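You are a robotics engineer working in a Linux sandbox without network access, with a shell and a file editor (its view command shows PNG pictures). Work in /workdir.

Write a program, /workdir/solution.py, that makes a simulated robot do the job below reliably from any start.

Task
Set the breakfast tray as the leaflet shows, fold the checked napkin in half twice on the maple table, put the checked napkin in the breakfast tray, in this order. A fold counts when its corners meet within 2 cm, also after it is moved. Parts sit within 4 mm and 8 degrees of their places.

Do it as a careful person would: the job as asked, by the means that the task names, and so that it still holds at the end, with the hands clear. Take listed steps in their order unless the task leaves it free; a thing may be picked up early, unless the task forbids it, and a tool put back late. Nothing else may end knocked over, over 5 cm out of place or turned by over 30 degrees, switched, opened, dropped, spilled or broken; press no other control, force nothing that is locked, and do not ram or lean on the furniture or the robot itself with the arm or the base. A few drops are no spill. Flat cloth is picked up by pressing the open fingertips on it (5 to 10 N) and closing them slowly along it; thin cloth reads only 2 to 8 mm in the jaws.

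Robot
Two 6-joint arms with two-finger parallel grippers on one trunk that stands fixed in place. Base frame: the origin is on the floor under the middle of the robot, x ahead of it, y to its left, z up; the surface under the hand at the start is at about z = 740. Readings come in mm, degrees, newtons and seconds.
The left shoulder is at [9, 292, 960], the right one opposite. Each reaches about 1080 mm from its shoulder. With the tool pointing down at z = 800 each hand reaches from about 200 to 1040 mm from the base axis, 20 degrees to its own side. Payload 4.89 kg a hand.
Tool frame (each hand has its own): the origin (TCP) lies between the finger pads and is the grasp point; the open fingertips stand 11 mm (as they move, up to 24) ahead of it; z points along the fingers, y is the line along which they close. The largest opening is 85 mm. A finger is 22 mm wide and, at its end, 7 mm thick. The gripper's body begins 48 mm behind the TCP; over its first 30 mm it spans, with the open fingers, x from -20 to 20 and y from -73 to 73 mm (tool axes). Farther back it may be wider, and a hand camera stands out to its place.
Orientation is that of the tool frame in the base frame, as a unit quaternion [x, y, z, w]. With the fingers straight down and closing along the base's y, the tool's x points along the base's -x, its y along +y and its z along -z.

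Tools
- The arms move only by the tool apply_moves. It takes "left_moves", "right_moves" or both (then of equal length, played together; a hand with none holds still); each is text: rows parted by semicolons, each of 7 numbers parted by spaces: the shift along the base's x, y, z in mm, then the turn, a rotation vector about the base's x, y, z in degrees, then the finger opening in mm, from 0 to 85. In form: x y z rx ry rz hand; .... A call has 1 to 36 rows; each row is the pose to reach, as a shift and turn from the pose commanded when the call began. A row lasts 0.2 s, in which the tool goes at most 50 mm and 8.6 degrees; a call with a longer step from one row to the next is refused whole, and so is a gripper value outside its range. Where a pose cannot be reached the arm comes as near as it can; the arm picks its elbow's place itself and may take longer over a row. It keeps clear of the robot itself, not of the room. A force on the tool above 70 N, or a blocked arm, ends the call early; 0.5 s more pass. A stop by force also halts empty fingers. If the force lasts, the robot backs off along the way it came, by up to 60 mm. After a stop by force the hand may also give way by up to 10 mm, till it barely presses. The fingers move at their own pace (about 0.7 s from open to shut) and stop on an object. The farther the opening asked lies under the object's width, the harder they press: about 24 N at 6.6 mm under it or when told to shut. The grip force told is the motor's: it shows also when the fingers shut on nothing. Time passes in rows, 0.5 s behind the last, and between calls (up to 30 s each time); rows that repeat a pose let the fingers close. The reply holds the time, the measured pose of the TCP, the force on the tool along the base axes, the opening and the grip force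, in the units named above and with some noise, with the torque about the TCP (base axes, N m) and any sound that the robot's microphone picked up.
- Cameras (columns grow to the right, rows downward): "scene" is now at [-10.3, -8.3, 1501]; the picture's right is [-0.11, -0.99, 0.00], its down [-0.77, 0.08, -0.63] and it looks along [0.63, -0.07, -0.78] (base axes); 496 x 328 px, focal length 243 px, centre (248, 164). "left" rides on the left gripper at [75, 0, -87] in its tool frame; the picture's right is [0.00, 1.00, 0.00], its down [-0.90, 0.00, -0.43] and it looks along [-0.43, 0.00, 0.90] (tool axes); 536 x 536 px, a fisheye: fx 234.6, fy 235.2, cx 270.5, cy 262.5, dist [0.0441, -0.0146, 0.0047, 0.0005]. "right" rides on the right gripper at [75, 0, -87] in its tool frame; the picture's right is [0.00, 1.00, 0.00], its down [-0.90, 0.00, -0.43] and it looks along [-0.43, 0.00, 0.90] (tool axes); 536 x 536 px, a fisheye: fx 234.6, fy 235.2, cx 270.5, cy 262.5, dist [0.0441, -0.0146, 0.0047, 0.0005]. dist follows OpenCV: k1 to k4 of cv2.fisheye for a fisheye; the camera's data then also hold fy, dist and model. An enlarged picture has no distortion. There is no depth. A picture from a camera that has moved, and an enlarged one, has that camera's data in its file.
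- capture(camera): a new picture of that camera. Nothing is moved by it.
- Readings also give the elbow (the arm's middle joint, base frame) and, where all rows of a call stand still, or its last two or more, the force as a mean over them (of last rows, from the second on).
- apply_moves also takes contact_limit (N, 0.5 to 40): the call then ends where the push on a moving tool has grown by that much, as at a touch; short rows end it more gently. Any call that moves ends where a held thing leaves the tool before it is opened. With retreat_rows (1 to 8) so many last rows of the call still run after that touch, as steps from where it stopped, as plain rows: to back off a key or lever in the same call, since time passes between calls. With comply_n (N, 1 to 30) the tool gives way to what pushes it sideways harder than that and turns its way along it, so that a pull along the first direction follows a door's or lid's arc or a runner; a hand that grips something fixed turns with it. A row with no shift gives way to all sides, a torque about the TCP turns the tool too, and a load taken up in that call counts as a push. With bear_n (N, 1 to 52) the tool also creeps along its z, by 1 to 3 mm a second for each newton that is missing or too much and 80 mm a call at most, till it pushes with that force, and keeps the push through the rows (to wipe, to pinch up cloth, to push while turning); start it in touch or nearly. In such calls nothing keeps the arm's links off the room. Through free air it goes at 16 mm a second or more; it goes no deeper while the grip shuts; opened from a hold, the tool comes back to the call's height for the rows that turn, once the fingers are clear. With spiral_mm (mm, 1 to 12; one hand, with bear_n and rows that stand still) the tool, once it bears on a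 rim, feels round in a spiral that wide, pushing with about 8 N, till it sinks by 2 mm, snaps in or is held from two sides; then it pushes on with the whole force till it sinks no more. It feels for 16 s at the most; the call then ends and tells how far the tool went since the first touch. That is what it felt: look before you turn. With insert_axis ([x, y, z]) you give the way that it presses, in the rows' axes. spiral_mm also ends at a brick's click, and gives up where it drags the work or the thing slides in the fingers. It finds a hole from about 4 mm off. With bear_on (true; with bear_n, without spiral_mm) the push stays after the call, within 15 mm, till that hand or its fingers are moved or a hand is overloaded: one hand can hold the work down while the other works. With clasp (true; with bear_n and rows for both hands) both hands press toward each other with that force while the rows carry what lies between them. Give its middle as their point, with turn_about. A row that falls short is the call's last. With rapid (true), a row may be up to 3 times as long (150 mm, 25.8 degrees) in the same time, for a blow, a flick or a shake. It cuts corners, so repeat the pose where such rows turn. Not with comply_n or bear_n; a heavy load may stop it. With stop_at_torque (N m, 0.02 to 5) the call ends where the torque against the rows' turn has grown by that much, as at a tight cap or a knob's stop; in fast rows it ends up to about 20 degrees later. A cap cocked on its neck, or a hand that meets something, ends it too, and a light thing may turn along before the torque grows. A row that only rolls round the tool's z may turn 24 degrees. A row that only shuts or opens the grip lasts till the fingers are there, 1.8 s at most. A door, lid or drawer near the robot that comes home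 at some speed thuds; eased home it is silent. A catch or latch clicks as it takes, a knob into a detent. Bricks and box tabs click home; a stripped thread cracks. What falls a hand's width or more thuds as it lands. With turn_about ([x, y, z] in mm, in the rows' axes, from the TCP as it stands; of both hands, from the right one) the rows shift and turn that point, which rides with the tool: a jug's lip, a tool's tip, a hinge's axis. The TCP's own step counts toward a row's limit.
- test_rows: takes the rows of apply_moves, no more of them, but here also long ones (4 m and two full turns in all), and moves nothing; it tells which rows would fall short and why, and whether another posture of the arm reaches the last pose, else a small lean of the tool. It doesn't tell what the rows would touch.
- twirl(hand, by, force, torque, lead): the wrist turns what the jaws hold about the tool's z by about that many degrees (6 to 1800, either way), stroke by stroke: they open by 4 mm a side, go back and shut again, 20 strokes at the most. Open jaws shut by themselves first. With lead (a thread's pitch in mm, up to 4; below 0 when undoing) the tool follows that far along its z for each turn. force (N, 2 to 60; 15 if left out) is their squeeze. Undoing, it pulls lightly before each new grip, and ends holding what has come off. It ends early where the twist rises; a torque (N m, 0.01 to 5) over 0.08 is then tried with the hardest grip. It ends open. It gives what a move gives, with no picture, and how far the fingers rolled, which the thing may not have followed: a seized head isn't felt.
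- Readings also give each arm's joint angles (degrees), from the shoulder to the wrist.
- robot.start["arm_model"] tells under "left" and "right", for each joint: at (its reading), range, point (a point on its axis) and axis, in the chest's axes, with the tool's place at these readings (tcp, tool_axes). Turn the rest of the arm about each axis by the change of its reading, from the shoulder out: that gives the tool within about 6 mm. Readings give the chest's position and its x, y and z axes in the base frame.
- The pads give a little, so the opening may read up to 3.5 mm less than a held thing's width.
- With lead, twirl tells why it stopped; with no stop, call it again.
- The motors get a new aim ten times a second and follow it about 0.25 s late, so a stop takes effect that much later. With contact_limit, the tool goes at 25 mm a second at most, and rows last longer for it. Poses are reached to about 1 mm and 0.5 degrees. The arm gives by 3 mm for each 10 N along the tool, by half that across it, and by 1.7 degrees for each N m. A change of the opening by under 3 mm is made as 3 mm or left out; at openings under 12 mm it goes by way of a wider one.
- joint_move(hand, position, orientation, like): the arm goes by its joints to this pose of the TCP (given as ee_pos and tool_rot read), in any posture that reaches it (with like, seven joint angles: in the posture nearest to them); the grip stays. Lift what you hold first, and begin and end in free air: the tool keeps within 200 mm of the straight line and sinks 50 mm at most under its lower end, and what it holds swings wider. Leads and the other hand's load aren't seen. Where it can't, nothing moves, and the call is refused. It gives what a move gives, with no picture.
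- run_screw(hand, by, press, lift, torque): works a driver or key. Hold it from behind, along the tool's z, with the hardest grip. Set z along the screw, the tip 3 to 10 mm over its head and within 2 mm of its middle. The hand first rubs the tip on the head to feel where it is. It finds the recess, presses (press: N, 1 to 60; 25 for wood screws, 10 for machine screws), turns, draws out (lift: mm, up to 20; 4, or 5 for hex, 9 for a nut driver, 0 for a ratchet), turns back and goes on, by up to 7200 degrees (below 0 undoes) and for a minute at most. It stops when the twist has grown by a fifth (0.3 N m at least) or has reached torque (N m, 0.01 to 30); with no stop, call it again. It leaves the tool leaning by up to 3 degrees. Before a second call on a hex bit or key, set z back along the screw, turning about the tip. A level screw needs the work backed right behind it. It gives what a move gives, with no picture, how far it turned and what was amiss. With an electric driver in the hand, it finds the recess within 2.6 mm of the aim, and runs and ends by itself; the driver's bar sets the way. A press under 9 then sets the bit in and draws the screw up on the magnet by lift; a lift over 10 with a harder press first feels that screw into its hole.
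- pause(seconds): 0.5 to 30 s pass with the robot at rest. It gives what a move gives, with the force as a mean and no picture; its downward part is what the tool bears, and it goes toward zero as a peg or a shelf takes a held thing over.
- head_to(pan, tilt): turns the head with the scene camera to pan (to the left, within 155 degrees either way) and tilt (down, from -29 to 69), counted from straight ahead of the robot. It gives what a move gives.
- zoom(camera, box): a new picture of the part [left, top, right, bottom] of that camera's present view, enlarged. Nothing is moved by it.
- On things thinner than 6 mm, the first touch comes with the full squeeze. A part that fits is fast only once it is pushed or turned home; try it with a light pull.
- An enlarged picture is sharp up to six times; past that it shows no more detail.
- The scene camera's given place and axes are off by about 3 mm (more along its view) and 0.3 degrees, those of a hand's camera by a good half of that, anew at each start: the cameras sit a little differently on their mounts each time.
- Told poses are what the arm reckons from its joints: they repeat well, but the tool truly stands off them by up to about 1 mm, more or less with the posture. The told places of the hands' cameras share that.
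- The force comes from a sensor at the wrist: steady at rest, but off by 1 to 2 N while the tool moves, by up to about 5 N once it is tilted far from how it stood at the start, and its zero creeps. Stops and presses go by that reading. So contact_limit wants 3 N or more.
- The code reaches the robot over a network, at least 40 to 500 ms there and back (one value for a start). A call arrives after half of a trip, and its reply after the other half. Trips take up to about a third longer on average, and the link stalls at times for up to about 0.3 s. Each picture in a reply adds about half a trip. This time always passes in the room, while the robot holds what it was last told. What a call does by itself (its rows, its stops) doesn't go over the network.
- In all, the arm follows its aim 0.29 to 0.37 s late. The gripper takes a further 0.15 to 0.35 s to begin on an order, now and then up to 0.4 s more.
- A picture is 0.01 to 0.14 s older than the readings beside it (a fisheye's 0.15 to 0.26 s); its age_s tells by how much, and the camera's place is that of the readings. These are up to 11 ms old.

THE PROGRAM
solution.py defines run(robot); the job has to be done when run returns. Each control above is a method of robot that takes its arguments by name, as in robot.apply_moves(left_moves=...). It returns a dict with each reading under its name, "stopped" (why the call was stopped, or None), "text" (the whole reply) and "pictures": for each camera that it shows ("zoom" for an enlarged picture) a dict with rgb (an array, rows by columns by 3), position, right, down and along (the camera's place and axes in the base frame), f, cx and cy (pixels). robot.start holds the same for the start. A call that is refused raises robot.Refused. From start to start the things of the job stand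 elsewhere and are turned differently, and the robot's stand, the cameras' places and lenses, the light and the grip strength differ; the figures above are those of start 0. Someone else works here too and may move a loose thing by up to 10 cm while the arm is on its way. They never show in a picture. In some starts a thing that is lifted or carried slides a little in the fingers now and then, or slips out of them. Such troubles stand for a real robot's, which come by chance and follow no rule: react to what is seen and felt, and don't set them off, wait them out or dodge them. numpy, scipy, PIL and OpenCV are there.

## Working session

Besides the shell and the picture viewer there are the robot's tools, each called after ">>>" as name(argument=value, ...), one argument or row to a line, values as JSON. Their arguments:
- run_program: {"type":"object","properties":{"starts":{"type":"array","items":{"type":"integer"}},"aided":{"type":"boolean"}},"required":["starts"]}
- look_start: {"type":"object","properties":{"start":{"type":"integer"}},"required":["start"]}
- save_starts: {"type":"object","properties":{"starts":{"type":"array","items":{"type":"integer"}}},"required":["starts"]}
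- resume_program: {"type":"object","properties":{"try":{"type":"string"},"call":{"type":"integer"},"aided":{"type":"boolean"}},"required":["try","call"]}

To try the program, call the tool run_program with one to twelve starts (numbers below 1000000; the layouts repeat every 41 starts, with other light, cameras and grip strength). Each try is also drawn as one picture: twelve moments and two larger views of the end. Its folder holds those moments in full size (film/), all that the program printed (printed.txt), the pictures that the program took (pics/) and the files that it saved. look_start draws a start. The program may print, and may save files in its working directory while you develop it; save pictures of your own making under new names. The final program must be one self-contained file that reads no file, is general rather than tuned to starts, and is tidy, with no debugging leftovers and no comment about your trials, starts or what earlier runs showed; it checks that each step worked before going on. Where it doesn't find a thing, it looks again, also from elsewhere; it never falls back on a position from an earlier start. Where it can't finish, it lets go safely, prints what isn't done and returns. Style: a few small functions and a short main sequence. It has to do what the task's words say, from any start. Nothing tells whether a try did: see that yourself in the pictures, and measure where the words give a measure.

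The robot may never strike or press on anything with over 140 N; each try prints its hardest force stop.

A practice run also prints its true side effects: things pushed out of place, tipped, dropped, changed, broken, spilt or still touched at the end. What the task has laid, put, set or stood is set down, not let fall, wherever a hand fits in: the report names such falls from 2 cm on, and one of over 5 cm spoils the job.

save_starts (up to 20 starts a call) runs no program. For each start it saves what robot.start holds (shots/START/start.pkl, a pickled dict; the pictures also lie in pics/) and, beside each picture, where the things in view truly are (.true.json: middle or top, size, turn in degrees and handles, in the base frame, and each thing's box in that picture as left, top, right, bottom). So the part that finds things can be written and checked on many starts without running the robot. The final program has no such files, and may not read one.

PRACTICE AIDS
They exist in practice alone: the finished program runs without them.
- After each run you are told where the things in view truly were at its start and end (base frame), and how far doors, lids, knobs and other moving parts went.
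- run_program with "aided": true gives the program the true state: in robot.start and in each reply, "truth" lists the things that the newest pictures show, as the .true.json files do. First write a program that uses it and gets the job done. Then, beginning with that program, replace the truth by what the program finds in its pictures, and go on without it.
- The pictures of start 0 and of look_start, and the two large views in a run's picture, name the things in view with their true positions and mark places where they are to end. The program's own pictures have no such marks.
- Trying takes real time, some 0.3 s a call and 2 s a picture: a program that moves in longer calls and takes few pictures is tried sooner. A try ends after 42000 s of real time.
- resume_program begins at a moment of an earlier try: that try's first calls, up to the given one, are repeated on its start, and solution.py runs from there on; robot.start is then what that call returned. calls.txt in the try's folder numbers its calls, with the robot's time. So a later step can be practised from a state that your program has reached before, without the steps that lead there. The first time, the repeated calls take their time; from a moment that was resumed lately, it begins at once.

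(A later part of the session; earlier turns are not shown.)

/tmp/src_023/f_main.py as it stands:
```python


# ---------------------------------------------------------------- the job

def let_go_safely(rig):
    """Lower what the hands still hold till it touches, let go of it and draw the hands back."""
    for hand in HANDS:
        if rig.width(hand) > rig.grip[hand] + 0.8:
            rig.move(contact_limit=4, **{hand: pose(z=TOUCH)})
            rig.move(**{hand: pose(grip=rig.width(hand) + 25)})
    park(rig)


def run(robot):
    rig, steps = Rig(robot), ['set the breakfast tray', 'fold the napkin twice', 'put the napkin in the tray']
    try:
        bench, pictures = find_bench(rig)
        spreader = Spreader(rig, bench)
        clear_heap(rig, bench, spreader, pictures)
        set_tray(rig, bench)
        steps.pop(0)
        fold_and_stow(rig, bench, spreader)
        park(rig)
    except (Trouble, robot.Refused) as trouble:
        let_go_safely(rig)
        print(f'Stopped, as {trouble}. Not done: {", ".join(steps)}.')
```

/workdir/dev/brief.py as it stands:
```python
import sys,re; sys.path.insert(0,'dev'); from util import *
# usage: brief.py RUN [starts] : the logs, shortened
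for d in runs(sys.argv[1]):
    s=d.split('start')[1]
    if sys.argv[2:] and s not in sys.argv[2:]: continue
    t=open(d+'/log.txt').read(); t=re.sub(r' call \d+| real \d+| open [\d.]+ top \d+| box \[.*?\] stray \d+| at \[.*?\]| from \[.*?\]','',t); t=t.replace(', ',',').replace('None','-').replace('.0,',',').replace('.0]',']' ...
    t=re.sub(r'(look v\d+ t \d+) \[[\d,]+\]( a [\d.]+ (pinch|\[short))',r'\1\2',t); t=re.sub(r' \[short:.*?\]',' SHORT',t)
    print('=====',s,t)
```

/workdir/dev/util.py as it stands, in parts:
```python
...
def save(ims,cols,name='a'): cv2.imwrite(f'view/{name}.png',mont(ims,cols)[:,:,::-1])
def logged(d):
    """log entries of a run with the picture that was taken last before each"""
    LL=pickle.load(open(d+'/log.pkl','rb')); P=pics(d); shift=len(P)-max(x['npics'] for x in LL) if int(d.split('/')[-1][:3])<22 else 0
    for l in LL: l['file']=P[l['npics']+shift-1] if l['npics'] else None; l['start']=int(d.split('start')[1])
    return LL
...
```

View /workdir/view/a.png

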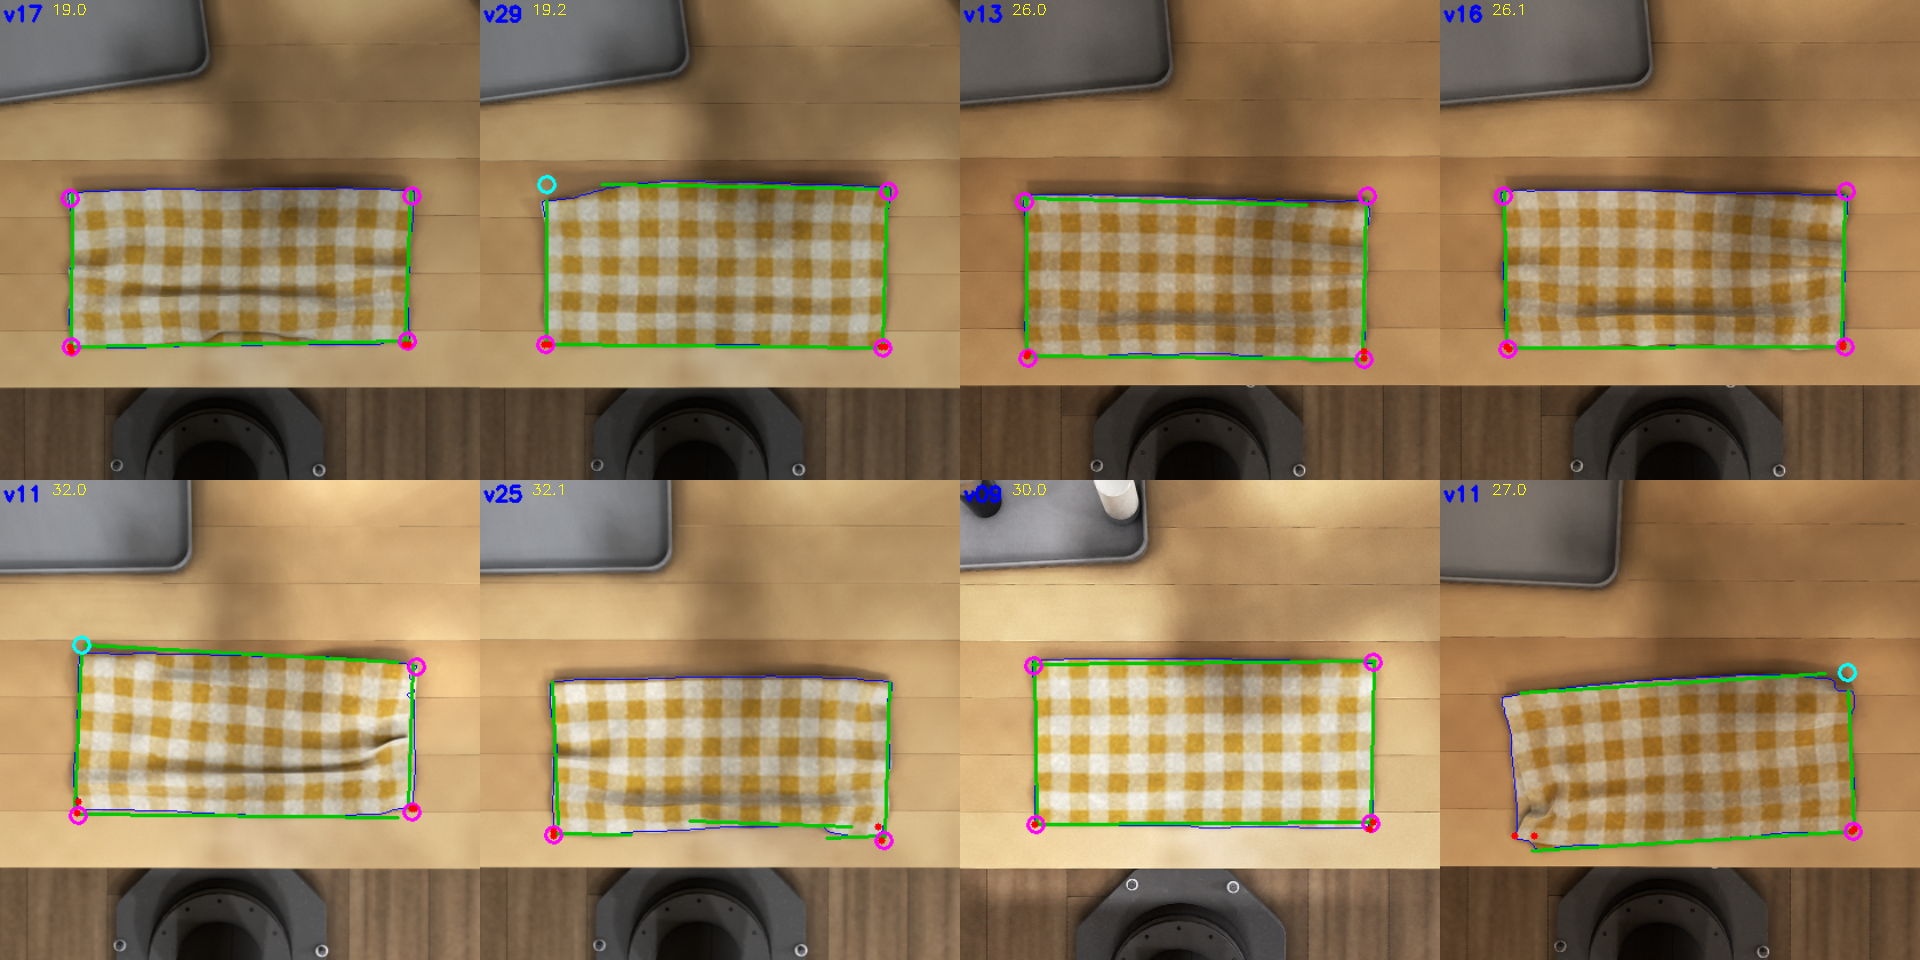

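```bash
cd /workdir && cat dev/views.py; python dev/brief.py 030 23 | sed -n '/TRAY t/,$p' | cut -c1-190; python - <<'EOF'
import sys,re; sys.path.insert(0,'dev'); from util import *
d='runs/030_start23'; L=[l for l in logged(d) if l['tag']=='look' and l['t']>400]
save([cv2.resize(cv2.imread(f'{d}/v{l["view"]:02d}.png')[:,:,::-1],(330,330)) for l in L],6)
EOF
```

```text
import sys; sys.path.insert(0,'dev')
from util import *
# usage: views.py RUNNO size cols tags(comma) [starts...]  : the top views of those stages, a row a start ('+' before the tags: no row breaks)
no,S,cols,tags=sys.argv[1],int(sys.argv[2]),int(sys.argv[3]),sys.argv[4]; only=sys.argv[5:]; ims=[]
for d in runs(no):
    s=d.split('start')[1]
    if only and s not in only or not os.path.exists(d+'/log.pkl'): continue
    row=[label(cv2.resize(cv2.imread(f"{d}/v{l['view']:02d}.png")[:,:,::-1],(S,S),interpolation=cv2.INTER_AREA),f"     {s} {l['tag']}") for l in pickle.load(open(d+'/log.pkl','rb')) if l['tag'] in tags.strip('+').split(',') and 'view' in l]
    ims+=row+[np.zeros((S,S,3),np.uint8)]*(-len(row)%cols if tags[0]!='+' else 0)
save(ims,cols)
TRAY t 412.2
look v4 t 414 [45,288,181,253,244,293] a 0.46
look v5 t 418 a 0.45 pinch [2.7,4.3] un [1.9,2.4] hold 128 p170 flaws [1,-] turn 62/62 LAY
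look v6 t 450 a 0.39 pinch [1.6] un [1.6] trail right
look v7 t 480 a 0.46 pinch [3.5] un [1.9] trail right
look v8 t 510 a 0.49 pinch [3.2,2.7] un [1.9,2.7] hold 114 p-12 flaws [20,-] turn 163/-17 LAY
look v9 t 545 a 0.66 pinch [4.1,1.9] hold 183 p213 flaws [20,3] turn -168/12 >181 w [1.9,1.9]
 landed t 573 w [1.9,1.9] [238,143,273,147,297,290] [[13,13,6],[49,-222,24],[-85,-267,1],[-134,2,1]] tip z 10 lean [-0. -0.] un [1.9,1.9]
look v10 t 581 a 0.51 pinch [1.9,2.4] hold 145 p267 flaws [11,3] turn -89/-89 >176 w [1.9,0.3] un [1.6] trail left
look v11 t 624 [272,69,82,183,264,113] a 0.36
look v12 t 627 a 0.36 pinch [3.5,2.7] un [1.9,2.7] hold 131 p147 flaws [-,5] turn 179/-1 LAY
look v13 t 662 a 0.37 pinch [4.1,1.9] un [4.1,1.9] hold 138 p165 flaws [-,4] turn -98/-98 LAY
look v14 t 697 a 0.36 pinch [3.5] un [3.2] trail right
look v15 t 726 [217,192,141,211,352,96] a 0.46
look v16 t 729 a 0.45 pinch [1.6] un [1.6] trail right
look v17 t 759 [262,115,128,243,360,89] a 0.32 [[34,212,9],[-50,-36,1],[-21,-144,30],[38,-32,13]] pinch [6.8] pinch [4.3] un [2.7] trail right
look v18 t 802 a 0.38 pinch [7.6,2.4] un [3.2,1.9] hold 123 p173 flaws [-,6] turn -15/-15 LAY
look v19 t 837 a 0.46 pinch [2.4,4.9] hold 249 p384 flaws [4,5] turn 5/5 >263 w [2.4,1.9]
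half v21 t 860 [187,246,183,291,332,319] w [2.4,1.9] seen - true [[169,-148,99],[3,-124,16],[2,122,1],[155,143,100]]
half v23 t 868 [185,248,182,292,331,321] w [2.4,1.9] seen - true [[169,-148,99],[5,-126,16],[5,122,1],[156,144,100]]
 landed t 874 w [2.4,1.9] [126,248,110,291,296,291] [[0,-278,1],[-123,-257,16],[-123,-9,1],[-15,13,7]] tip z 10 lean [ 0. -0.] un [2.4,1.9]
look v24 t 882 [53,254,134,271,227,314] a 0.63 [[42,-104,6],[16,-148,16],[-82,85,-11],[24,166,9]] pinch [2.4,1.9] un [1.9,1.9] hold 138 p147 flaws [-,14] turn 24/24 LAY
look v25 t 918 [252,169,226,214,277,330] a 0.75 [[-106,-109,1],[-82,142,9],[80,96,11],[108,-128,1]] pinch [6.5,2.4] hold 232 p379 flaws [16,3] turn -1/-1 >241 w [1.9,2.4]
 landed t 946 w [1.9,2.4] [258,94,280,121,305,272] [[-12,-256,3],[-9,2,12],[-96,37,18],[-132,-240,6]] tip z 10 lean [-0. -0.] un [1.9,2.4]
look v26 t 954 [245,65,278,94,284,259] a 0.63 [[45,-129,3],[31,115,10],[-26,146,18],[-49,-131,6]] pinch [1.9,1.9] hold 251 p257 flaws [20,3] turn -3/-3 >252 w [1.9,1.9]
 landed t 980 w [1.9,1.9] [271,74,280,114,289,292] [[-128,-256,1],[-95,13,9],[-21,12,14],[-15,-268,8]] tip z 10 lean [-0. -0.] un [1.9,1.9]
look v27 t 988 [273,62,276,99,284,287] a 0.63 [[-56,-132,1],[-24,139,9],[38,135,15],[42,-141,11]] pinch [7.6,2.4] hold 255 p384 flaws [11,3] turn -5/-5 >259 w [1.9,2.4]
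half v28 t 1010 [275,159,286,187,341,316] w [1.9,2.4] seen - true [[166,-146,90],[161,129,103],[32,159,15],[0,-125,7]]
half v30 t 1018 [275,158,286,186,340,316] w [1.9,2.4] seen [[34,168],[-2,-126]] true [[166,-145,91],[160,130,103],[31,158,16],[1,-126,7]]
 landed t 1023 w [1.9,2.4] [276,93,288,116,318,282] [[-11,-275,1],[-10,1,13],[-98,31,15],[-125,-256,8]] tip z 10 lean [0. 0.] un [1.9,2.4]
look v31 t 1031 [267,77,288,96,308,272] a 0.61 [[40,-145,1],[42,122,10],[-28,155,15],[-54,-132,8]] pinch [2.7,1.9] hold 261 p382 flaws [13,2] turn -4/-4 >257 w [2.7,1.9]
 landed t 1057 w [2.7,1.9] [274,92,285,116,301,295] [[-130,-258,1],[-93,13,9],[-1,14,10],[-15,-271,7]] tip z 10 lean [ 0. -0.] un [2.7,1.9]
look v32 t 1065 [275,79,289,96,304,285] a 0.62 [[-62,-136,1],[-25,136,9],[53,144,4],[33,-144,9]] pinch [1.9,2.4] un [1.9,2.4] hold 143 p193 flaws [-,1] turn -4/-4 LAY
look v33 t 1099 [185,180,178,273,319,250] a 0.72 [[-88,154,1],[78,72,8],[94,-107,1],[-84,-119,1]]
END Enough()
 t 1104.3
```

View /workdir/view/a.png

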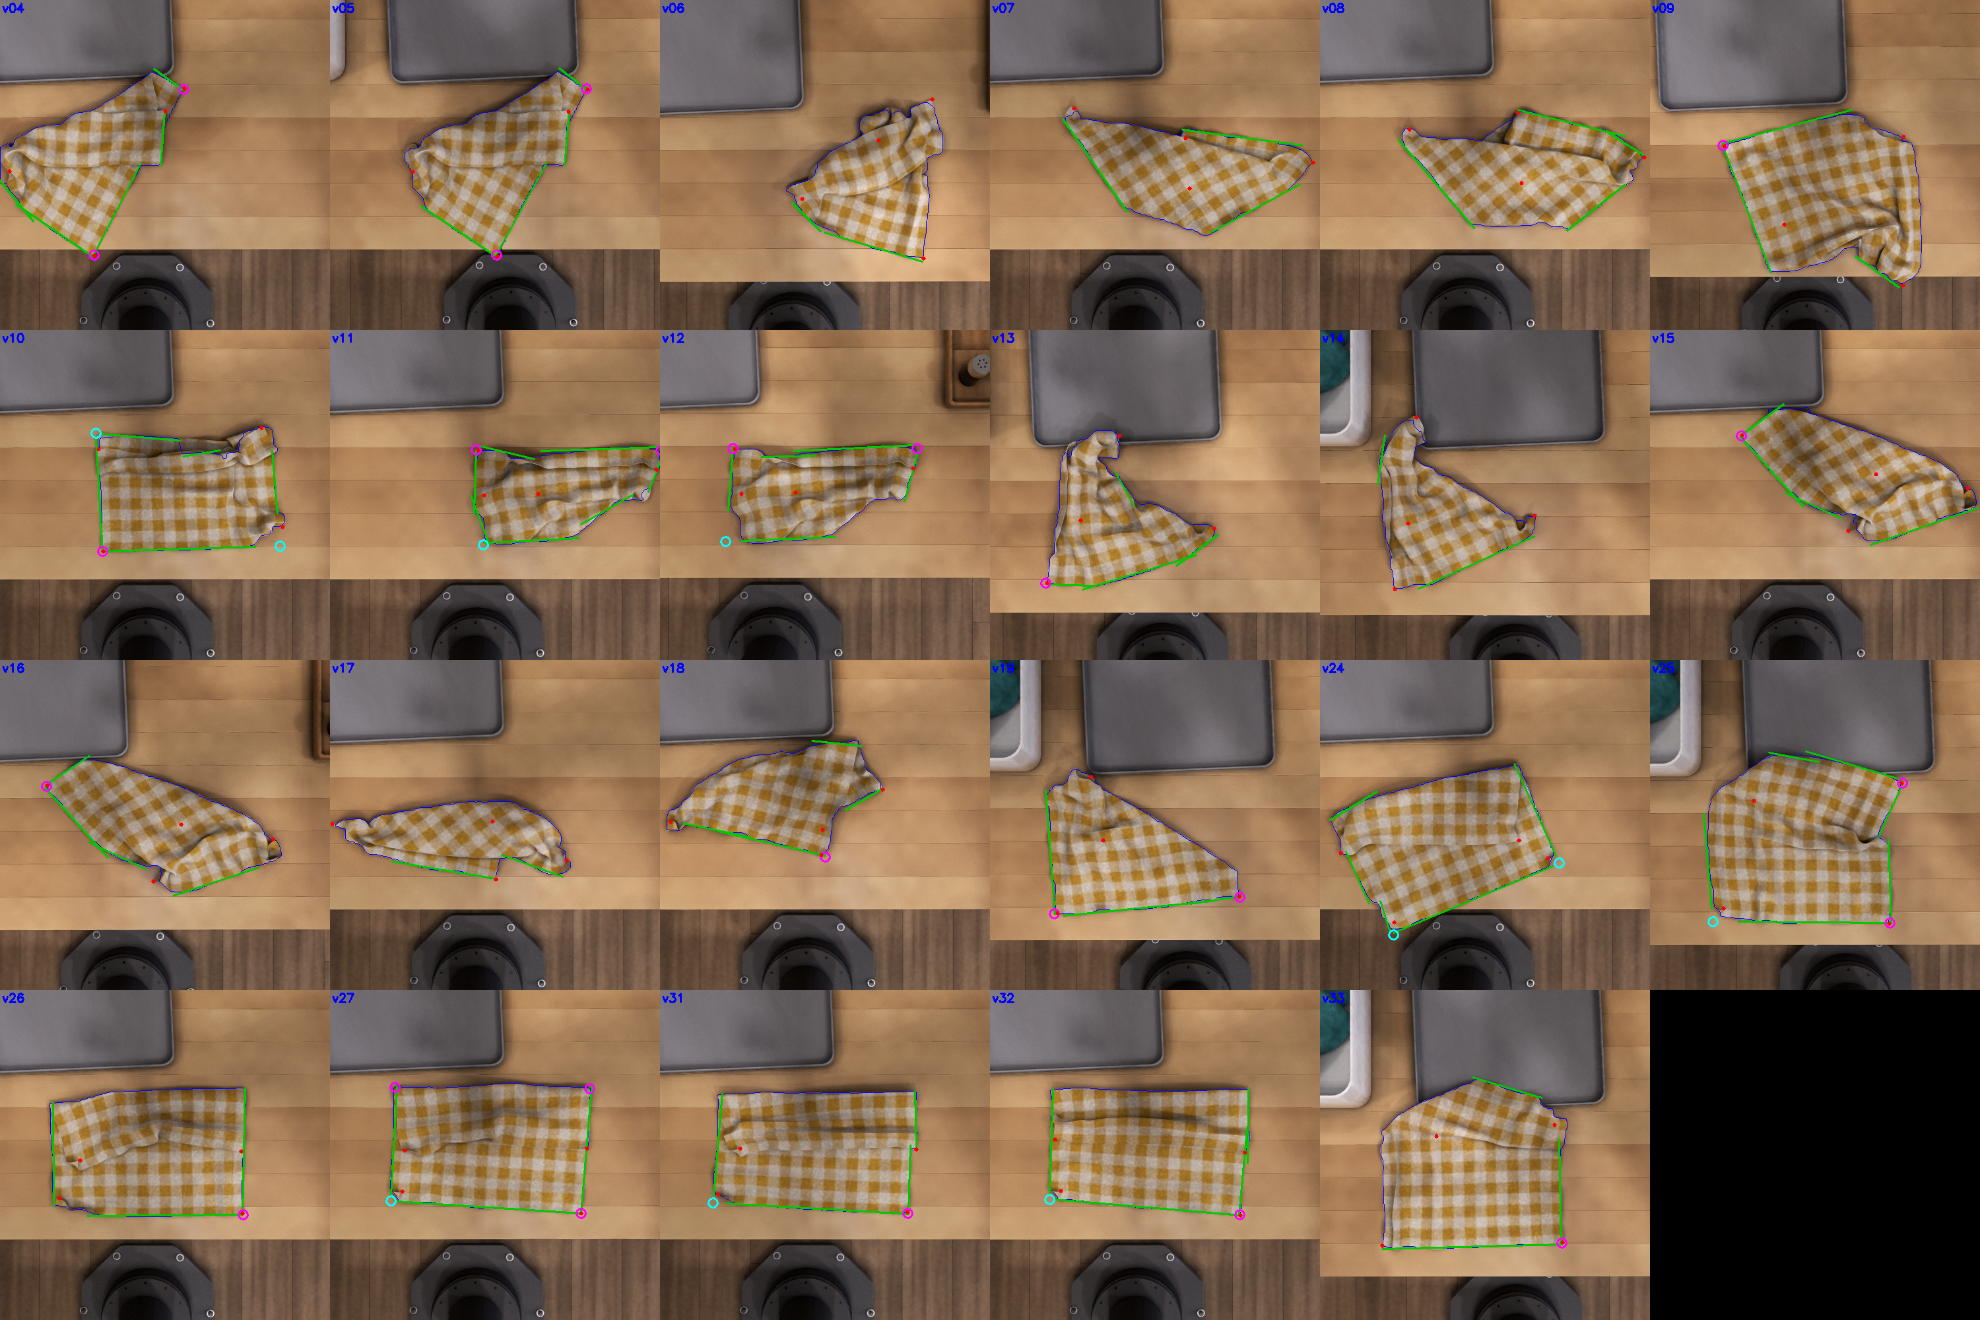

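```bash
cd /workdir && wc -l src/*.py && cat src/e_napkin.py
```

```text
  265 src/a_base.py
  287 src/b2_set.py
  310 src/b_tray.py
  249 src/c_see.py
  429 src/d_act.py
  221 src/e_napkin.py
   36 src/f_main.py
 1797 total


# ---------------------------------------------------------------- the napkin's steps

def find_napkin(rig, xy, half):
    """The whole napkin in one view; it is looked for at a place first, then all over the table."""
    for _ in range(4):
        cloth = look_down(rig, xy, half)
        if cloth and np.abs(cloth.outline - xy).max() < half - 6:
            return cloth
        cloth = cloth or see_cloth(survey(rig), MIDDLE, 700, scale=2.0)
        if cloth:
            xy, half = (cloth.outline.min(0) + cloth.outline.max(0)) / 2, 250
    raise Trouble('the napkin is not to be seen')


def take(rig, steps):
    """Pinch the napkin with both hands and lift it a little; tells whether both hold it."""
    rig.travel(**together(steps[:-1]))
    if grasp(rig, steps[-1]):
        rig.move(**raised(steps[-1], 130))
    if len(holding(rig)) < 2:
        rig.insist(**raised(steps[-1], 20))
        let_go(rig, HANDS)
    return len(holding(rig)) == 2


def swing(rig, lane, hold, turn, slack):
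    """Lay the napkin out from the side that is held, folded in half if it hangs true; tells whether it was folded."""
    span = hoist(rig, lane, hold, turn)

    def stance(middle, height, turn=0.0):
        return abreast(middle, span, height, turn)

    if len(holding(rig)) == 1:
        hand, = holding(rig)
        trail_out(rig, lane, hand, SIGN[hand] * (1 if turn == hold.turn else -1))
        return False
    if not hold.straight or turn != hold.turn or span < SIDE - 55 or max(c.flaw for c in hold.corners) > 8.5 + slack:
        draw_on(rig, lane, stance, 230)
    elif tips := lay_out(rig, lane, stance, SIDE, 210, (9 + slack, 11 + slack), 16 + 2 * slack):
        fold_over(rig, stance, [tip + 2 * corner.lack * np.array([-1, SIGN[hand]])
                                for hand, tip, corner in zip(HANDS, tips, hold.corners)], POISED)
        put_down(rig, HANDS, heading(180))
        return True
    lay_down(rig, lane, stance)
    return False


class Spreader:
    """Opens the napkin bit by bit till it can be folded, and changes its ways when they lead nowhere."""

    def __init__(self, rig, bench):
        self.rig, self.bench, self.dice, self.history = rig, bench, np.random.default_rng(0), []

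    @property
    def slack(self):
        """How much less it asks of a fold by now."""
        return min(len(self.history) / 6, 6)

    def tired_of(self, step, times):
        return self.history[-times:] == [step] * times

    def trail(self, cloth):
        chance = 40 + 70 * self.history[-4:].count('trail')
        options = [(promise + self.dice.uniform(0, chance), *rest) for promise, *rest in tips(cloth, self.bench)]
        self.history.append('trail')
        lift_by_tip(self.rig, self.bench.lane, options)

    def choose(self, cloth):
        """The most promising hold that both hands can reach, and how they get to it."""
        options = []
        if self.bench.tray.depth(cloth.centre) < 0 and cloth.openness > 0.3 and not self.tired_of('miss', 3):
            if cloth.openness > 0.45 and not self.tired_of('swing', 4):    # a swing leaves a crease at the back, not a hem
                options += [hold for hold in side_holds(cloth) if abs(hold.turn) < 105 or not self.tired_of('swing', 1)]
            options += [] if self.tired_of('lay', 4) else corner_holds(cloth)
        options = [hold for hold in options if hold.feasible(cloth, self.bench)]
        chance = 150 if self.tired_of('miss', 1) else 10
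        options.sort(key=lambda hold: -hold.promise - self.dice.uniform(0, chance))
        while options:
            hold = options[0]
            if way_in := approach(self.rig, hold):
                return hold, *way_in
            options = [other for other in options if dist(other.places, hold.places) > 40]
        return None

    def step(self, cloth):
        """Handle the napkin once; tells whether that folded it, and where it should be now."""
        rig, lane, choice = self.rig, self.bench.lane, self.choose(cloth)
        if choice is None:
            self.trail(cloth)
            return False, lane + (130, 0)
        hold, turn, steps = choice
        if not take(rig, steps):
            self.history.append('miss')
            return False, cloth.centre
        if not all(hold.corners):
            self.history.append('lay')
            return False, lay_sideways(rig, lane, hold, turn)
        self.history.append('swing')
        return swing(rig, lane, hold, turn, self.slack), lane + (130, 0)


def clear_heap(rig, bench, spreader, pictures):
    """Trail the crumpled napkin to the front of the table, where it is out of the way of the parts."""
    heap = see_cloth(pictures, MIDDLE, 700, scale=2.0)
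    view = heap.centre if heap else MIDDLE, 150
    for _ in range(5):
        cloth = find_napkin(rig, *view)
        if cloth.centre[0] < bench.front[0] + 200:
            bench.front[0] = see_edge(cloth, bench.front[0])
            return
        spreader.trail(cloth)
        view = bench.lane + (130, 0), 250
    raise Trouble('the napkin cannot be drawn out')


def draw_aside(rig, edge, corners):
    """Slide the once folded napkin along the front edge to where the left hand can take its right end."""
    centre = np.mean([corner.tip for corner in corners], 0)
    shift = np.array([min(0.0, edge + 125 - centre[0]), ASIDE + SIDE / 2 - centre[1]])
    along = max((corner.first for corner in corners), key=lambda way: way[1])
    if shift[1] < 30:
        return corners
    slide(rig, centre + 90 * along, bearing(along) - 90, centre + shift + (0, 90), 0)
    return neat(look_down(rig, centre + shift, 190), SIDE, HALF, 15)


def take_end(rig, tip, far, edge):
    """Take the end of the once folded napkin: the open corners by their faces, the crease in a pinch.

    Tells the places of the two grips, if both hold.
    """
    rig.travel(right=pose((edge + 200, -200), TOUCH + HANG, 90))
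    near = take_corner(rig, 'left', tip, edge, 0.8)
    if near is None:
        return None
    inward = unit(far - tip)
    crease, yaw = far - SPINE * inward + REACH * perp(inward), bearing(inward) + 180
    ways = {'right': fingers_at(crease, 0, yaw)}
    rig.travel(right=[fingers_at(crease + (60, 0), 220, yaw), raised(ways, 110, GAPE)['right']])
    if grasp(rig, ways, (7, 10, 10)):
        return near, crease
    slip_out(rig, 'left', -heading(SCOOP))
    return None


def fold_again(rig, bench, corners):
    """Make the second fold, in the gap between the trays; tells whether it was made, and where the napkin should be."""
    corners = draw_aside(rig, bench.front[0], corners)
    jutting = corners and push_to_edge(rig, 'left', bench.front[0], corners, JUT)
    grips = jutting and take_end(rig, *jutting)
    if not grips:
        return False, np.array([bench.front[0] + 90, ASIDE + SIDE / 2])
    tip, far, edge = jutting
    inward, width = unit(far - tip), dist(far, tip)
    margin, reach = (grips[0] - tip) @ inward, (grips[0] - tip) @ perp(inward)

    def stance(middle, height, turn=0.0):
        side, aloft = heading(turn + 90), np.clip((height - 25) / 75, 0, 1)
        left = middle + (width / 2 - margin) * side + (reach + 4 - REACH + 14 * aloft) * heading(turn)
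        return {'left': fingers_at(left, height + 1 + (42 - reach) * aloft, turn - 90, 25, 45 * (1 - aloft)),
                'right': fingers_at(middle - (width / 2 - SPINE) * side, height, turn + 90,
                                    12 * abs(np.sin(np.radians(turn))))}

    lane, depth = np.array([edge, bench.front[1] - 25]), max(225, LEANING + 160 - edge)
    start, end, turn = np.mean(grips, 0) + (50, 20), lane + (80, 0), bearing(inward) + 90
    rig.insist(step=30, **together([stance(start + k * (end - start), 130 + k * (HANG - 130), turn * (1 - k))
                                    for k in np.linspace(0, 1, 5)]))
    corner, crease = (lay_out(rig, lane, stance, width, depth, (16, 19, 22))
                      or [lane + (depth - 178, y) for y in (width / 2, -width / 2)])
    across = unit(corner - crease)
    goal = corner + 0.7 * (HALF - 5 - dist(corner, crease)) * across
    fold_over(rig, stance, [goal, goal - width * across], 10)
    unpinch(rig, ['right'])
    slip_out(rig, 'left', -heading(rig.pose('left')[3] + 90))
    return True, lane + (depth - 105, 0)


def stow(rig, bench, corners, attempt):
    """Carry the twice folded napkin to the tray by its open corner; tells where the napkin should be now."""
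    centre = np.mean([corner.tip for corner in corners], 0)
    if bench.tray.depth(centre) > 0:
        slide(rig, centre, outward(centre), bench.tray.middle, outward(centre))
        return bench.tray.middle
    jutting = push_to_edge(rig, 'right', bench.front[0], corners, JUT + 3 + 5 * min(attempt, 2))
    spot = take_corner(rig, 'right', jutting[0], jutting[2], STACK if attempt < 3 else 0.8) if jutting else None
    if spot is None:
        return np.array([bench.front[0] + 70, -ASIDE - SIDE / 4])
    ahead = heading(-SCOOP)
    rig.insist(step=25, right=[under('right', spot + 25 * ahead, 70, 35, 0),
                               fingers_at(spot + 110 * ahead, 200, 90 - SCOOP), pose(z=TOUCH + HANG)])
    lay_in_tray(rig, bench.tray)
    return bench.tray.middle


def in_tray(rig, bench, corners):
    find_tray_again(rig, bench)
    return min(bench.tray.depth(corner.tip) for corner in corners) > 0


def fold_and_stow(rig, bench, spreader, progress):
    """Go on from whatever state the napkin is seen in, till it lies in the tray, folded twice."""
    place, attempt = bench.lane + (130, 0), 0
    for _ in range(42):
        folds = progress.folds
        cloth = find_napkin(rig, place, (250, 210, 150)[folds])
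        least = HALF - 2 - spreader.slack if (folds, attempt) == (1, 0) else 0    # narrower means a hem is tucked in
        corners = folds and attempt < 6 and neat(cloth, SIDE / folds + folds, HALF, 13, least)
        if not corners:
            progress.folds = 0
            progress.folds, place = spreader.step(cloth)
        elif folds == 1:
            folded, place = fold_again(rig, bench, corners)
            progress.folds += folded
        elif in_tray(rig, bench, corners):
            return
        else:
            place = stow(rig, bench, corners, attempt)
        attempt = attempt + 1 if corners and progress.folds == folds else 0
    raise Trouble('the napkin does not yield to the hands')
```

```bash
cd /workdir && cat src/b2_set.py src/f_main.py
```

```text
# ---------------------------------------------------------------- setting the tray

PATCHES = [(x, y) for x in (530, 930) for y in (-580, -180, 220)]
LOOK = 150.0                # distance from which the hand looks at a part or a hole
RIM = FLOOR + CUP.height    # height of an egg cup's rim
SQUEEZE = 5.5               # the fingers are told to close this much beyond a part's width


def park(rig):
    rig.travel(**{hand: [pose(z=max(HIGH, rig.position(hand)[2])), pose(PARK[hand], HIGH, 0, 0, 0)] for hand in HANDS})


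def survey(rig, pan=-10):
    """Enlarged pictures of the whole table, with the hands out of the way."""
    park(rig)
    rig.robot.head_to(pan=pan, tilt=50)
    rig.capture('scene')
    return [rig.zoom('scene', xy, 215) for xy in PATCHES]


def find_bench(rig):
    """The table's front edge and the two trays, and the pictures that show them."""
    for pan in (-10, -25, 5):
        pictures = survey(rig, pan)
        top = Top(pictures, MIDDLE, 700, TABLE + 10, 3.0)
        tray, side = see_tray(top), see_side_tray(top)
        if tray and side:
            return Bench(see_front(Top(pictures, MIDDLE, 700, TABLE, 3.0)), tray, side), pictures
    raise Trouble('the two trays are not to be seen')


def find_tray_again(rig, bench):
    for pan in (-10, -25):
        tray = see_tray(Top(survey(rig, pan), MIDDLE, 700, TABLE + 10, 3.0), bench.tray)
        if tray:
            bench.tray = tray
            return
    raise Trouble('the breakfast tray is not to be seen')


def outward(xy):
    return bearing(xy[:2] - ARM_BASE['right'])


def stretch(xy):
    """How far the right arm has to reach for a place."""
    return dist(xy[:2], ARM_BASE['right'])


def inward(way, distance=120):
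    """A way point drawn toward the right arm's base, clear of the leaflet and of the end of its reach."""
    return np.r_[way[:2] - distance * heading(outward(way)), way[2:]]


def glance(rig, point, half=70):
    rig.robot.pause(seconds=0.5)
    return rig.zoom('right', point, half, point[2])


def calibrate(rig, bench):
    """See one hole from two sides. That tells how the cameras sit on their mounts and where the tray truly is."""
    for _ in range(3):
        k = min(range(4), key=lambda k: stretch(bench.tray.hole(k)))
        hole, seen, turns = np.array([*bench.tray.hole(k), BLOCK]), [], []
        for turn in (60, -60):
            rig.travel(right=inward(aim(hole, LOOK, outward(hole) + turn, 0, 70), max(0.0, stretch(hole) - 860)))
            seen.append(see_hole(glance(rig, hole), k, hole[:2], 30))
            turns.append(rig.rotation('right').as_matrix()[:2, :2])
        if all(xy is not None for xy in seen) and dist(*seen) < 11:
            rig.offset['right'][:2] = np.linalg.solve(turns[0] - turns[1], seen[1] - seen[0])
            rig.offset['scene'][:2] = seen[0] + turns[0] @ rig.offset['right'][:2] - hole[:2]
            bench.tray.centre += rig.offset['scene'][:2]
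            return
        find_tray_again(rig, bench)
    raise Trouble('the holes of the breakfast tray are not to be seen')


def loose(bench, places, barren):
    """Those places that lie on the open table, in front of the leaflet and away from the `barren` ones."""
    return [xy for xy in places if 20 < xy[0] - bench.front[0] < 580 and -640 < xy[1] - bench.front[1]
            and xy[1] < bench.side.centre[1] + 190 and all(dist(xy[:2], other) > 35 for other in barren)]


def find_part(rig, bench, kind, count, barren):
    """The foot of the nearest of `count` loose parts of a kind; it is sought on the side tray, then all over the table."""
    side = np.r_[bench.side.centre, FLOOR]
    for look in range(3):
        if look == 1:
            park(rig)
        places = loose(bench, see_blots(survey(rig), kind) if look == 2 else
                       see_parts(rig.zoom('scene', side, 160, FLOOR + 30), kind, side, 190, 0.8), barren)
        if places:
            xy = min(places[:count], key=stretch)[:2]
            return np.r_[xy, bench.ground(xy)]
    raise Trouble(f'no loose {kind.name} is to be seen')


def grips(rig, kind):
    return rig.grip['right'] < kind.width - 3.5 < rig.width('right') < max(kind.width, kind.height) + 3


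def pick_up(rig, kind, foot, yaw, tilt):
    waist = foot + (0, 0, kind.waist)
    rig.move(step=45, right=aim(waist, kind.ahead + 42, yaw, tilt))
    if not rig.move(contact_limit=6, right=aim(waist, kind.ahead, yaw, tilt)):
        rig.move(right=pose(grip=kind.width - SQUEEZE))
    return grips(rig, kind)


def backed(rig, distance):
    """The right hand's way point that far back along its fingers."""
    way = rig.pose('right')
    way[:3] -= attitude(way).apply([0, 0, distance])
    return way


def withdraw(rig, kind):
    rig.move(right=pose(grip=max(kind.width, rig.width('right')) + 10))
    rig.move(right=backed(rig, LOOK - 15))


def carry(rig, point, yaw, tilt):
    """Lift the held part and take it to where the hand looks at a place."""
    lift, hover = np.array([0, 0, 25, 0, 0, 0, 0]), aim(point, LOOK, yaw, tilt)
    first = [rig.pose('right') + lift, backed(rig, 90) + lift] if rig.position('right')[2] < 860 else []
    rig.insist(step=45, right=[*first, inward(hover), hover])


def lower(rig, kind, foot, yaw, tilt):
    """Lower the held part to a place, feeling for the hole where it lands on the rim; tells where it got down."""
    def above(height):
        return aim(foot + (0, 0, kind.waist + height), kind.ahead, yaw, tilt)

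    def offset():
        return rig.position('right') - above(0)[:3]

    rig.insist(step=45, right=[above(60), above(30)])
    rig.move(contact_limit=4, right=above(-12))
    if kind is not EGG and offset()[2] > 4:
        rig.move(contact_limit=8, right=above(-3))
    if kind is not EGG and offset()[2] > 6:
        rig.move(right=[pose(), pose()], bear_n=8, spiral_mm=4, insert_axis=[0, 0, -1])
    return foot + offset() * (1, 1, 0) if offset()[2] < (16 if kind is EGG else 9) else None


def see_seat(rig, bench, kind, k, yaw, tilt):
    """Carry the held part over its hole; tells where its foot is to go, if the hole, or the cup in it, is seen."""
    point = np.array([*bench.tray.hole(k), RIM if kind is EGG else BLOCK])
    carry(rig, point, yaw, tilt)
    picture = glance(rig, point)
    if kind is not EGG:
        xy = see_hole(picture, k, point[:2], 18)
        return None if xy is None else np.array([*xy, FLOOR])
    for cup in see_parts(picture, CUP, np.r_[point[:2], FLOOR], 18):
        return (bench.seats[k] if dist(cup, bench.seats[k]) < 5 else cup) + (0, 0, EGG_SEAT)
    return None


def look_at_egg(rig, centre, turns):
    pictures = []
    for turn in turns:
        rig.travel(right=[pose(z=max(rig.position('right')[2], 885)), aim(centre, 85, outward(centre) + turn, 30, 85)])
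        pictures.append(glance(rig, centre, 45))
    rig.move(right=pose(z=910))
    return see_egg(pictures, centre, RIM)


def turn_egg(rig, centre, slant):
    """Grip an egg just above its cup's rim and take back its slant, as far as the hand can swing."""
    angle, out = min(np.linalg.norm(slant) - 3, 38), outward(centre)
    yaw = out + 30 + wrap(bearing(slant) - out - 30, 180)
    swings = np.outer(np.array([0, angle]) - min(angle / 2, 5), unit(slant))
    swings += heading(out) * max(0.0, (stretch(centre) - 912) / 4.4 - (swings @ heading(out)).min())
    before, after = swings @ np.transpose([heading(yaw), heading(yaw + 90)])
    depth = max(1.5, centre[2] - RIM - 0.8 - np.radians(np.abs(before)) @ (11, 24))

    def around(swing, height, grip=KEEP):
        return aim(centre + (0, 0, height), finger_length(EGG.width) - depth, yaw, swing[0], grip, swing[1])

    rig.travel(right=inward(around(before, 85, EGG.width + 9), 20))
    rig.move(step=35, right=around(before, 25))
    rig.move(contact_limit=4, right=around(before, 0))
    rig.move(right=pose(grip=EGG.width - SQUEEZE))
    if grips(rig, EGG):
        rig.move(right=[around(before, 1.5 + angle / 5), around(after, 1.5 + angle / 5)])
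        rig.move(step=3, contact_limit=3, right=around(after, 0))
    rig.move(right=pose(grip=EGG.width + 9))
    rig.move(right=[backed(rig, 35), inward(backed(rig, 70), 20)])


def sits(rig, kind, foot):
    """Where a part is seen to sit, if it is at its place.

    An egg rolls against its cup's wall, and is turned till it is upright enough.
    """
    waist = foot + (0, 0, kind.waist)
    if kind is not EGG:
        return next(iter(see_shapes(glance(rig, waist), kind, foot, 6)), None)
    for allowed in (6.5, 7, 7.2, 7.4, 7.6, 7.8, *[8] * 8):
        seen = look_at_egg(rig, waist, (-10, 70)) or look_at_egg(rig, waist, (45, -35))
        if seen is None or np.linalg.norm(seen[1]) < allowed:
            return seen and foot
        centre, slant = seen
        centre[2] = max(waist[2], centre[2] - 1.5) if np.linalg.norm(slant) > 40 else waist[2]
        turn_egg(rig, centre, slant)
    raise Trouble('an egg does not stay upright in its cup')


def put_in(rig, bench, kind, k, tilt):
    """Lower the held part into hole `k`, or into the cup there; tells where its foot is, if it went in."""
    for again in (False, True):
        if again:
            find_tray_again(rig, bench)
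        row = easy_yaw('right', bench.tray.hole(k), bench.tray.yaw)
        yaw = float(np.clip(outward(bench.tray.hole(k)), row - 45, row + 45))
        seat = see_seat(rig, bench, kind, k, yaw, tilt)
        if not grips(rig, kind):
            break
        if seat is not None:
            return lower(rig, kind, seat, yaw, tilt)
    return None


def stand_up(rig, bench, kind, middle, axis):
    """Lay a fallen part between the trays with its foot ahead or, if it lies so, swing it upright; tells whether it was moved."""
    spot, yaw = np.r_[bench.front + (380, -25), TABLE], outward(middle) if axis[2] else bearing(-axis)
    if axis[2] or dist(middle[:2], spot[:2]) < 60 and abs(yaw) < 30:
        ways = [(middle + 8 * axis, kind.width, (yaw, 55), (outward(spot) - 170, -35))]
    else:
        free = outward(middle) - 11     # the heading from which the wrist turns equally far either way
        ways = [(middle, width, (free + wrap(yaw + turn - free, 360), 0), (turn, 0))
                for width, turn in ((kind.width, 0), (kind.height, -90))]
    for point, width, first, last in ways:
        held = replace(kind, width=width, waist=0, ahead=finger_length(width) + 10 - kind.width / 2)
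        rig.travel(right=[pose(z=TABLE + 170), aim(point, 130, *first, width + 22)])
        moved = pick_up(rig, held, point, *first)
        if moved:
            rig.insist(right=[pose(z=TABLE + 150), *(aim(spot + z * UP, held.ahead, *last) for z in (130, 55))])
            rig.move(contact_limit=3, right=aim(spot + 10 * UP, held.ahead, *last))
        withdraw(rig, held)
        if moved:
            break
    return moved


def fetch(rig, bench, kind, k, foot, yaw, tilt):
    """Take a part to its place, or back where it was if it does not go in; tells where it is seen to sit."""
    lift = UP * tilt / 6.5 * (kind is EGG)      # keeps the low edge of tilted fingers above the ring that an egg stands in
    seat = put_in(rig, bench, kind, k, tilt) if pick_up(rig, kind, foot + lift, yaw, tilt) else None
    if seat is None and grips(rig, kind):
        carry(rig, foot + kind.waist * UP, yaw, tilt)
        lower(rig, kind, foot, yaw, tilt)
    withdraw(rig, kind)
    return None if seat is None else sits(rig, kind, seat)


def set_part(rig, bench, kind, k, count):
    """Put one of `count` loose parts of a kind in its place and see that it sits there."""
    barren = []
    for attempt, skew in enumerate((0, 0, -35, 35, 0, 0) * 3):
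        holes, barren = [bench.tray.hole(i) for i in range(4)], barren if attempt % 4 else []
        guess = find_part(rig, bench, kind, count, holes + barren)
        tilt = float(np.clip((max(stretch(guess), stretch(bench.tray.hole(k)) + 10) - 875) / 4.6, 0, 33))
        yaw = outward(guess) + skew * (1 - tilt / 40)
        rig.travel(right=aim(guess + kind.waist * UP, LOOK, yaw, tilt, kind.width + 24))
        picture = glance(rig, guess + kind.waist * UP)
        feet = loose(bench, see_parts(picture, kind, guess, 36), holes)
        fallen = see_fallen(picture, kind, guess) if kind is CUP or kind is not EGG and not feet else None
        if feet and not fallen:
            seat = fetch(rig, bench, kind, k, feet[0], yaw, tilt)
            if seat is not None:
                bench.note_seat(k, seat)
                return rig.travel(right=inward(rig.pose('right')))
        elif not (fallen and stand_up(rig, bench, kind, *fallen)):
            barren.append(guess[:2])
        park(rig)
    raise Trouble(f'the {kind.name} does not come to its place')


def set_tray(rig, bench):
    """As on the leaflet: a cup in each wide hole, an egg in each cup, then the salt, and the pepper at the end."""
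    calibrate(rig, bench)
    far, near = sorted((0, 1), key=lambda k: -stretch(bench.tray.hole(k)))
    for kind, k, count in ((CUP, far, 2), (CUP, near, 1), (EGG, far, 2), (EGG, near, 1), (SALT, 2, 1), (PEPPER, 3, 1)):
        set_part(rig, bench, kind, k, count)


# ---------------------------------------------------------------- the job

@dataclass
class Progress:
    tray_set: bool = False
    folds: int = 0

    def steps_left(self):
        steps = 'set the breakfast tray', 'fold the napkin twice', 'put the napkin in the tray'
        return steps[self.tray_set + (self.folds == 2):]


def let_go_safely(rig):
    """Lower what the hands still hold till it touches, let go of it and draw the hands back."""
    for hand in HANDS:
        if rig.width(hand) > rig.grip[hand] + 0.8:
            rig.move(contact_limit=4, **{hand: pose(z=TOUCH)})
            rig.move(**{hand: pose(grip=rig.width(hand) + 25)})
    park(rig)


def run(robot):
    rig, progress = Rig(robot), Progress()
    try:
        bench, pictures = find_bench(rig)
        spreader = Spreader(rig, bench)
        clear_heap(rig, bench, spreader, pictures)
        set_tray(rig, bench)
        progress.tray_set = True
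        fold_and_stow(rig, bench, spreader, progress)
        park(rig)
    except (Trouble, robot.Refused) as trouble:
        let_go_safely(rig)
        print(f'Stopped, as {trouble}. Not done: {", ".join(progress.steps_left())}.')
```

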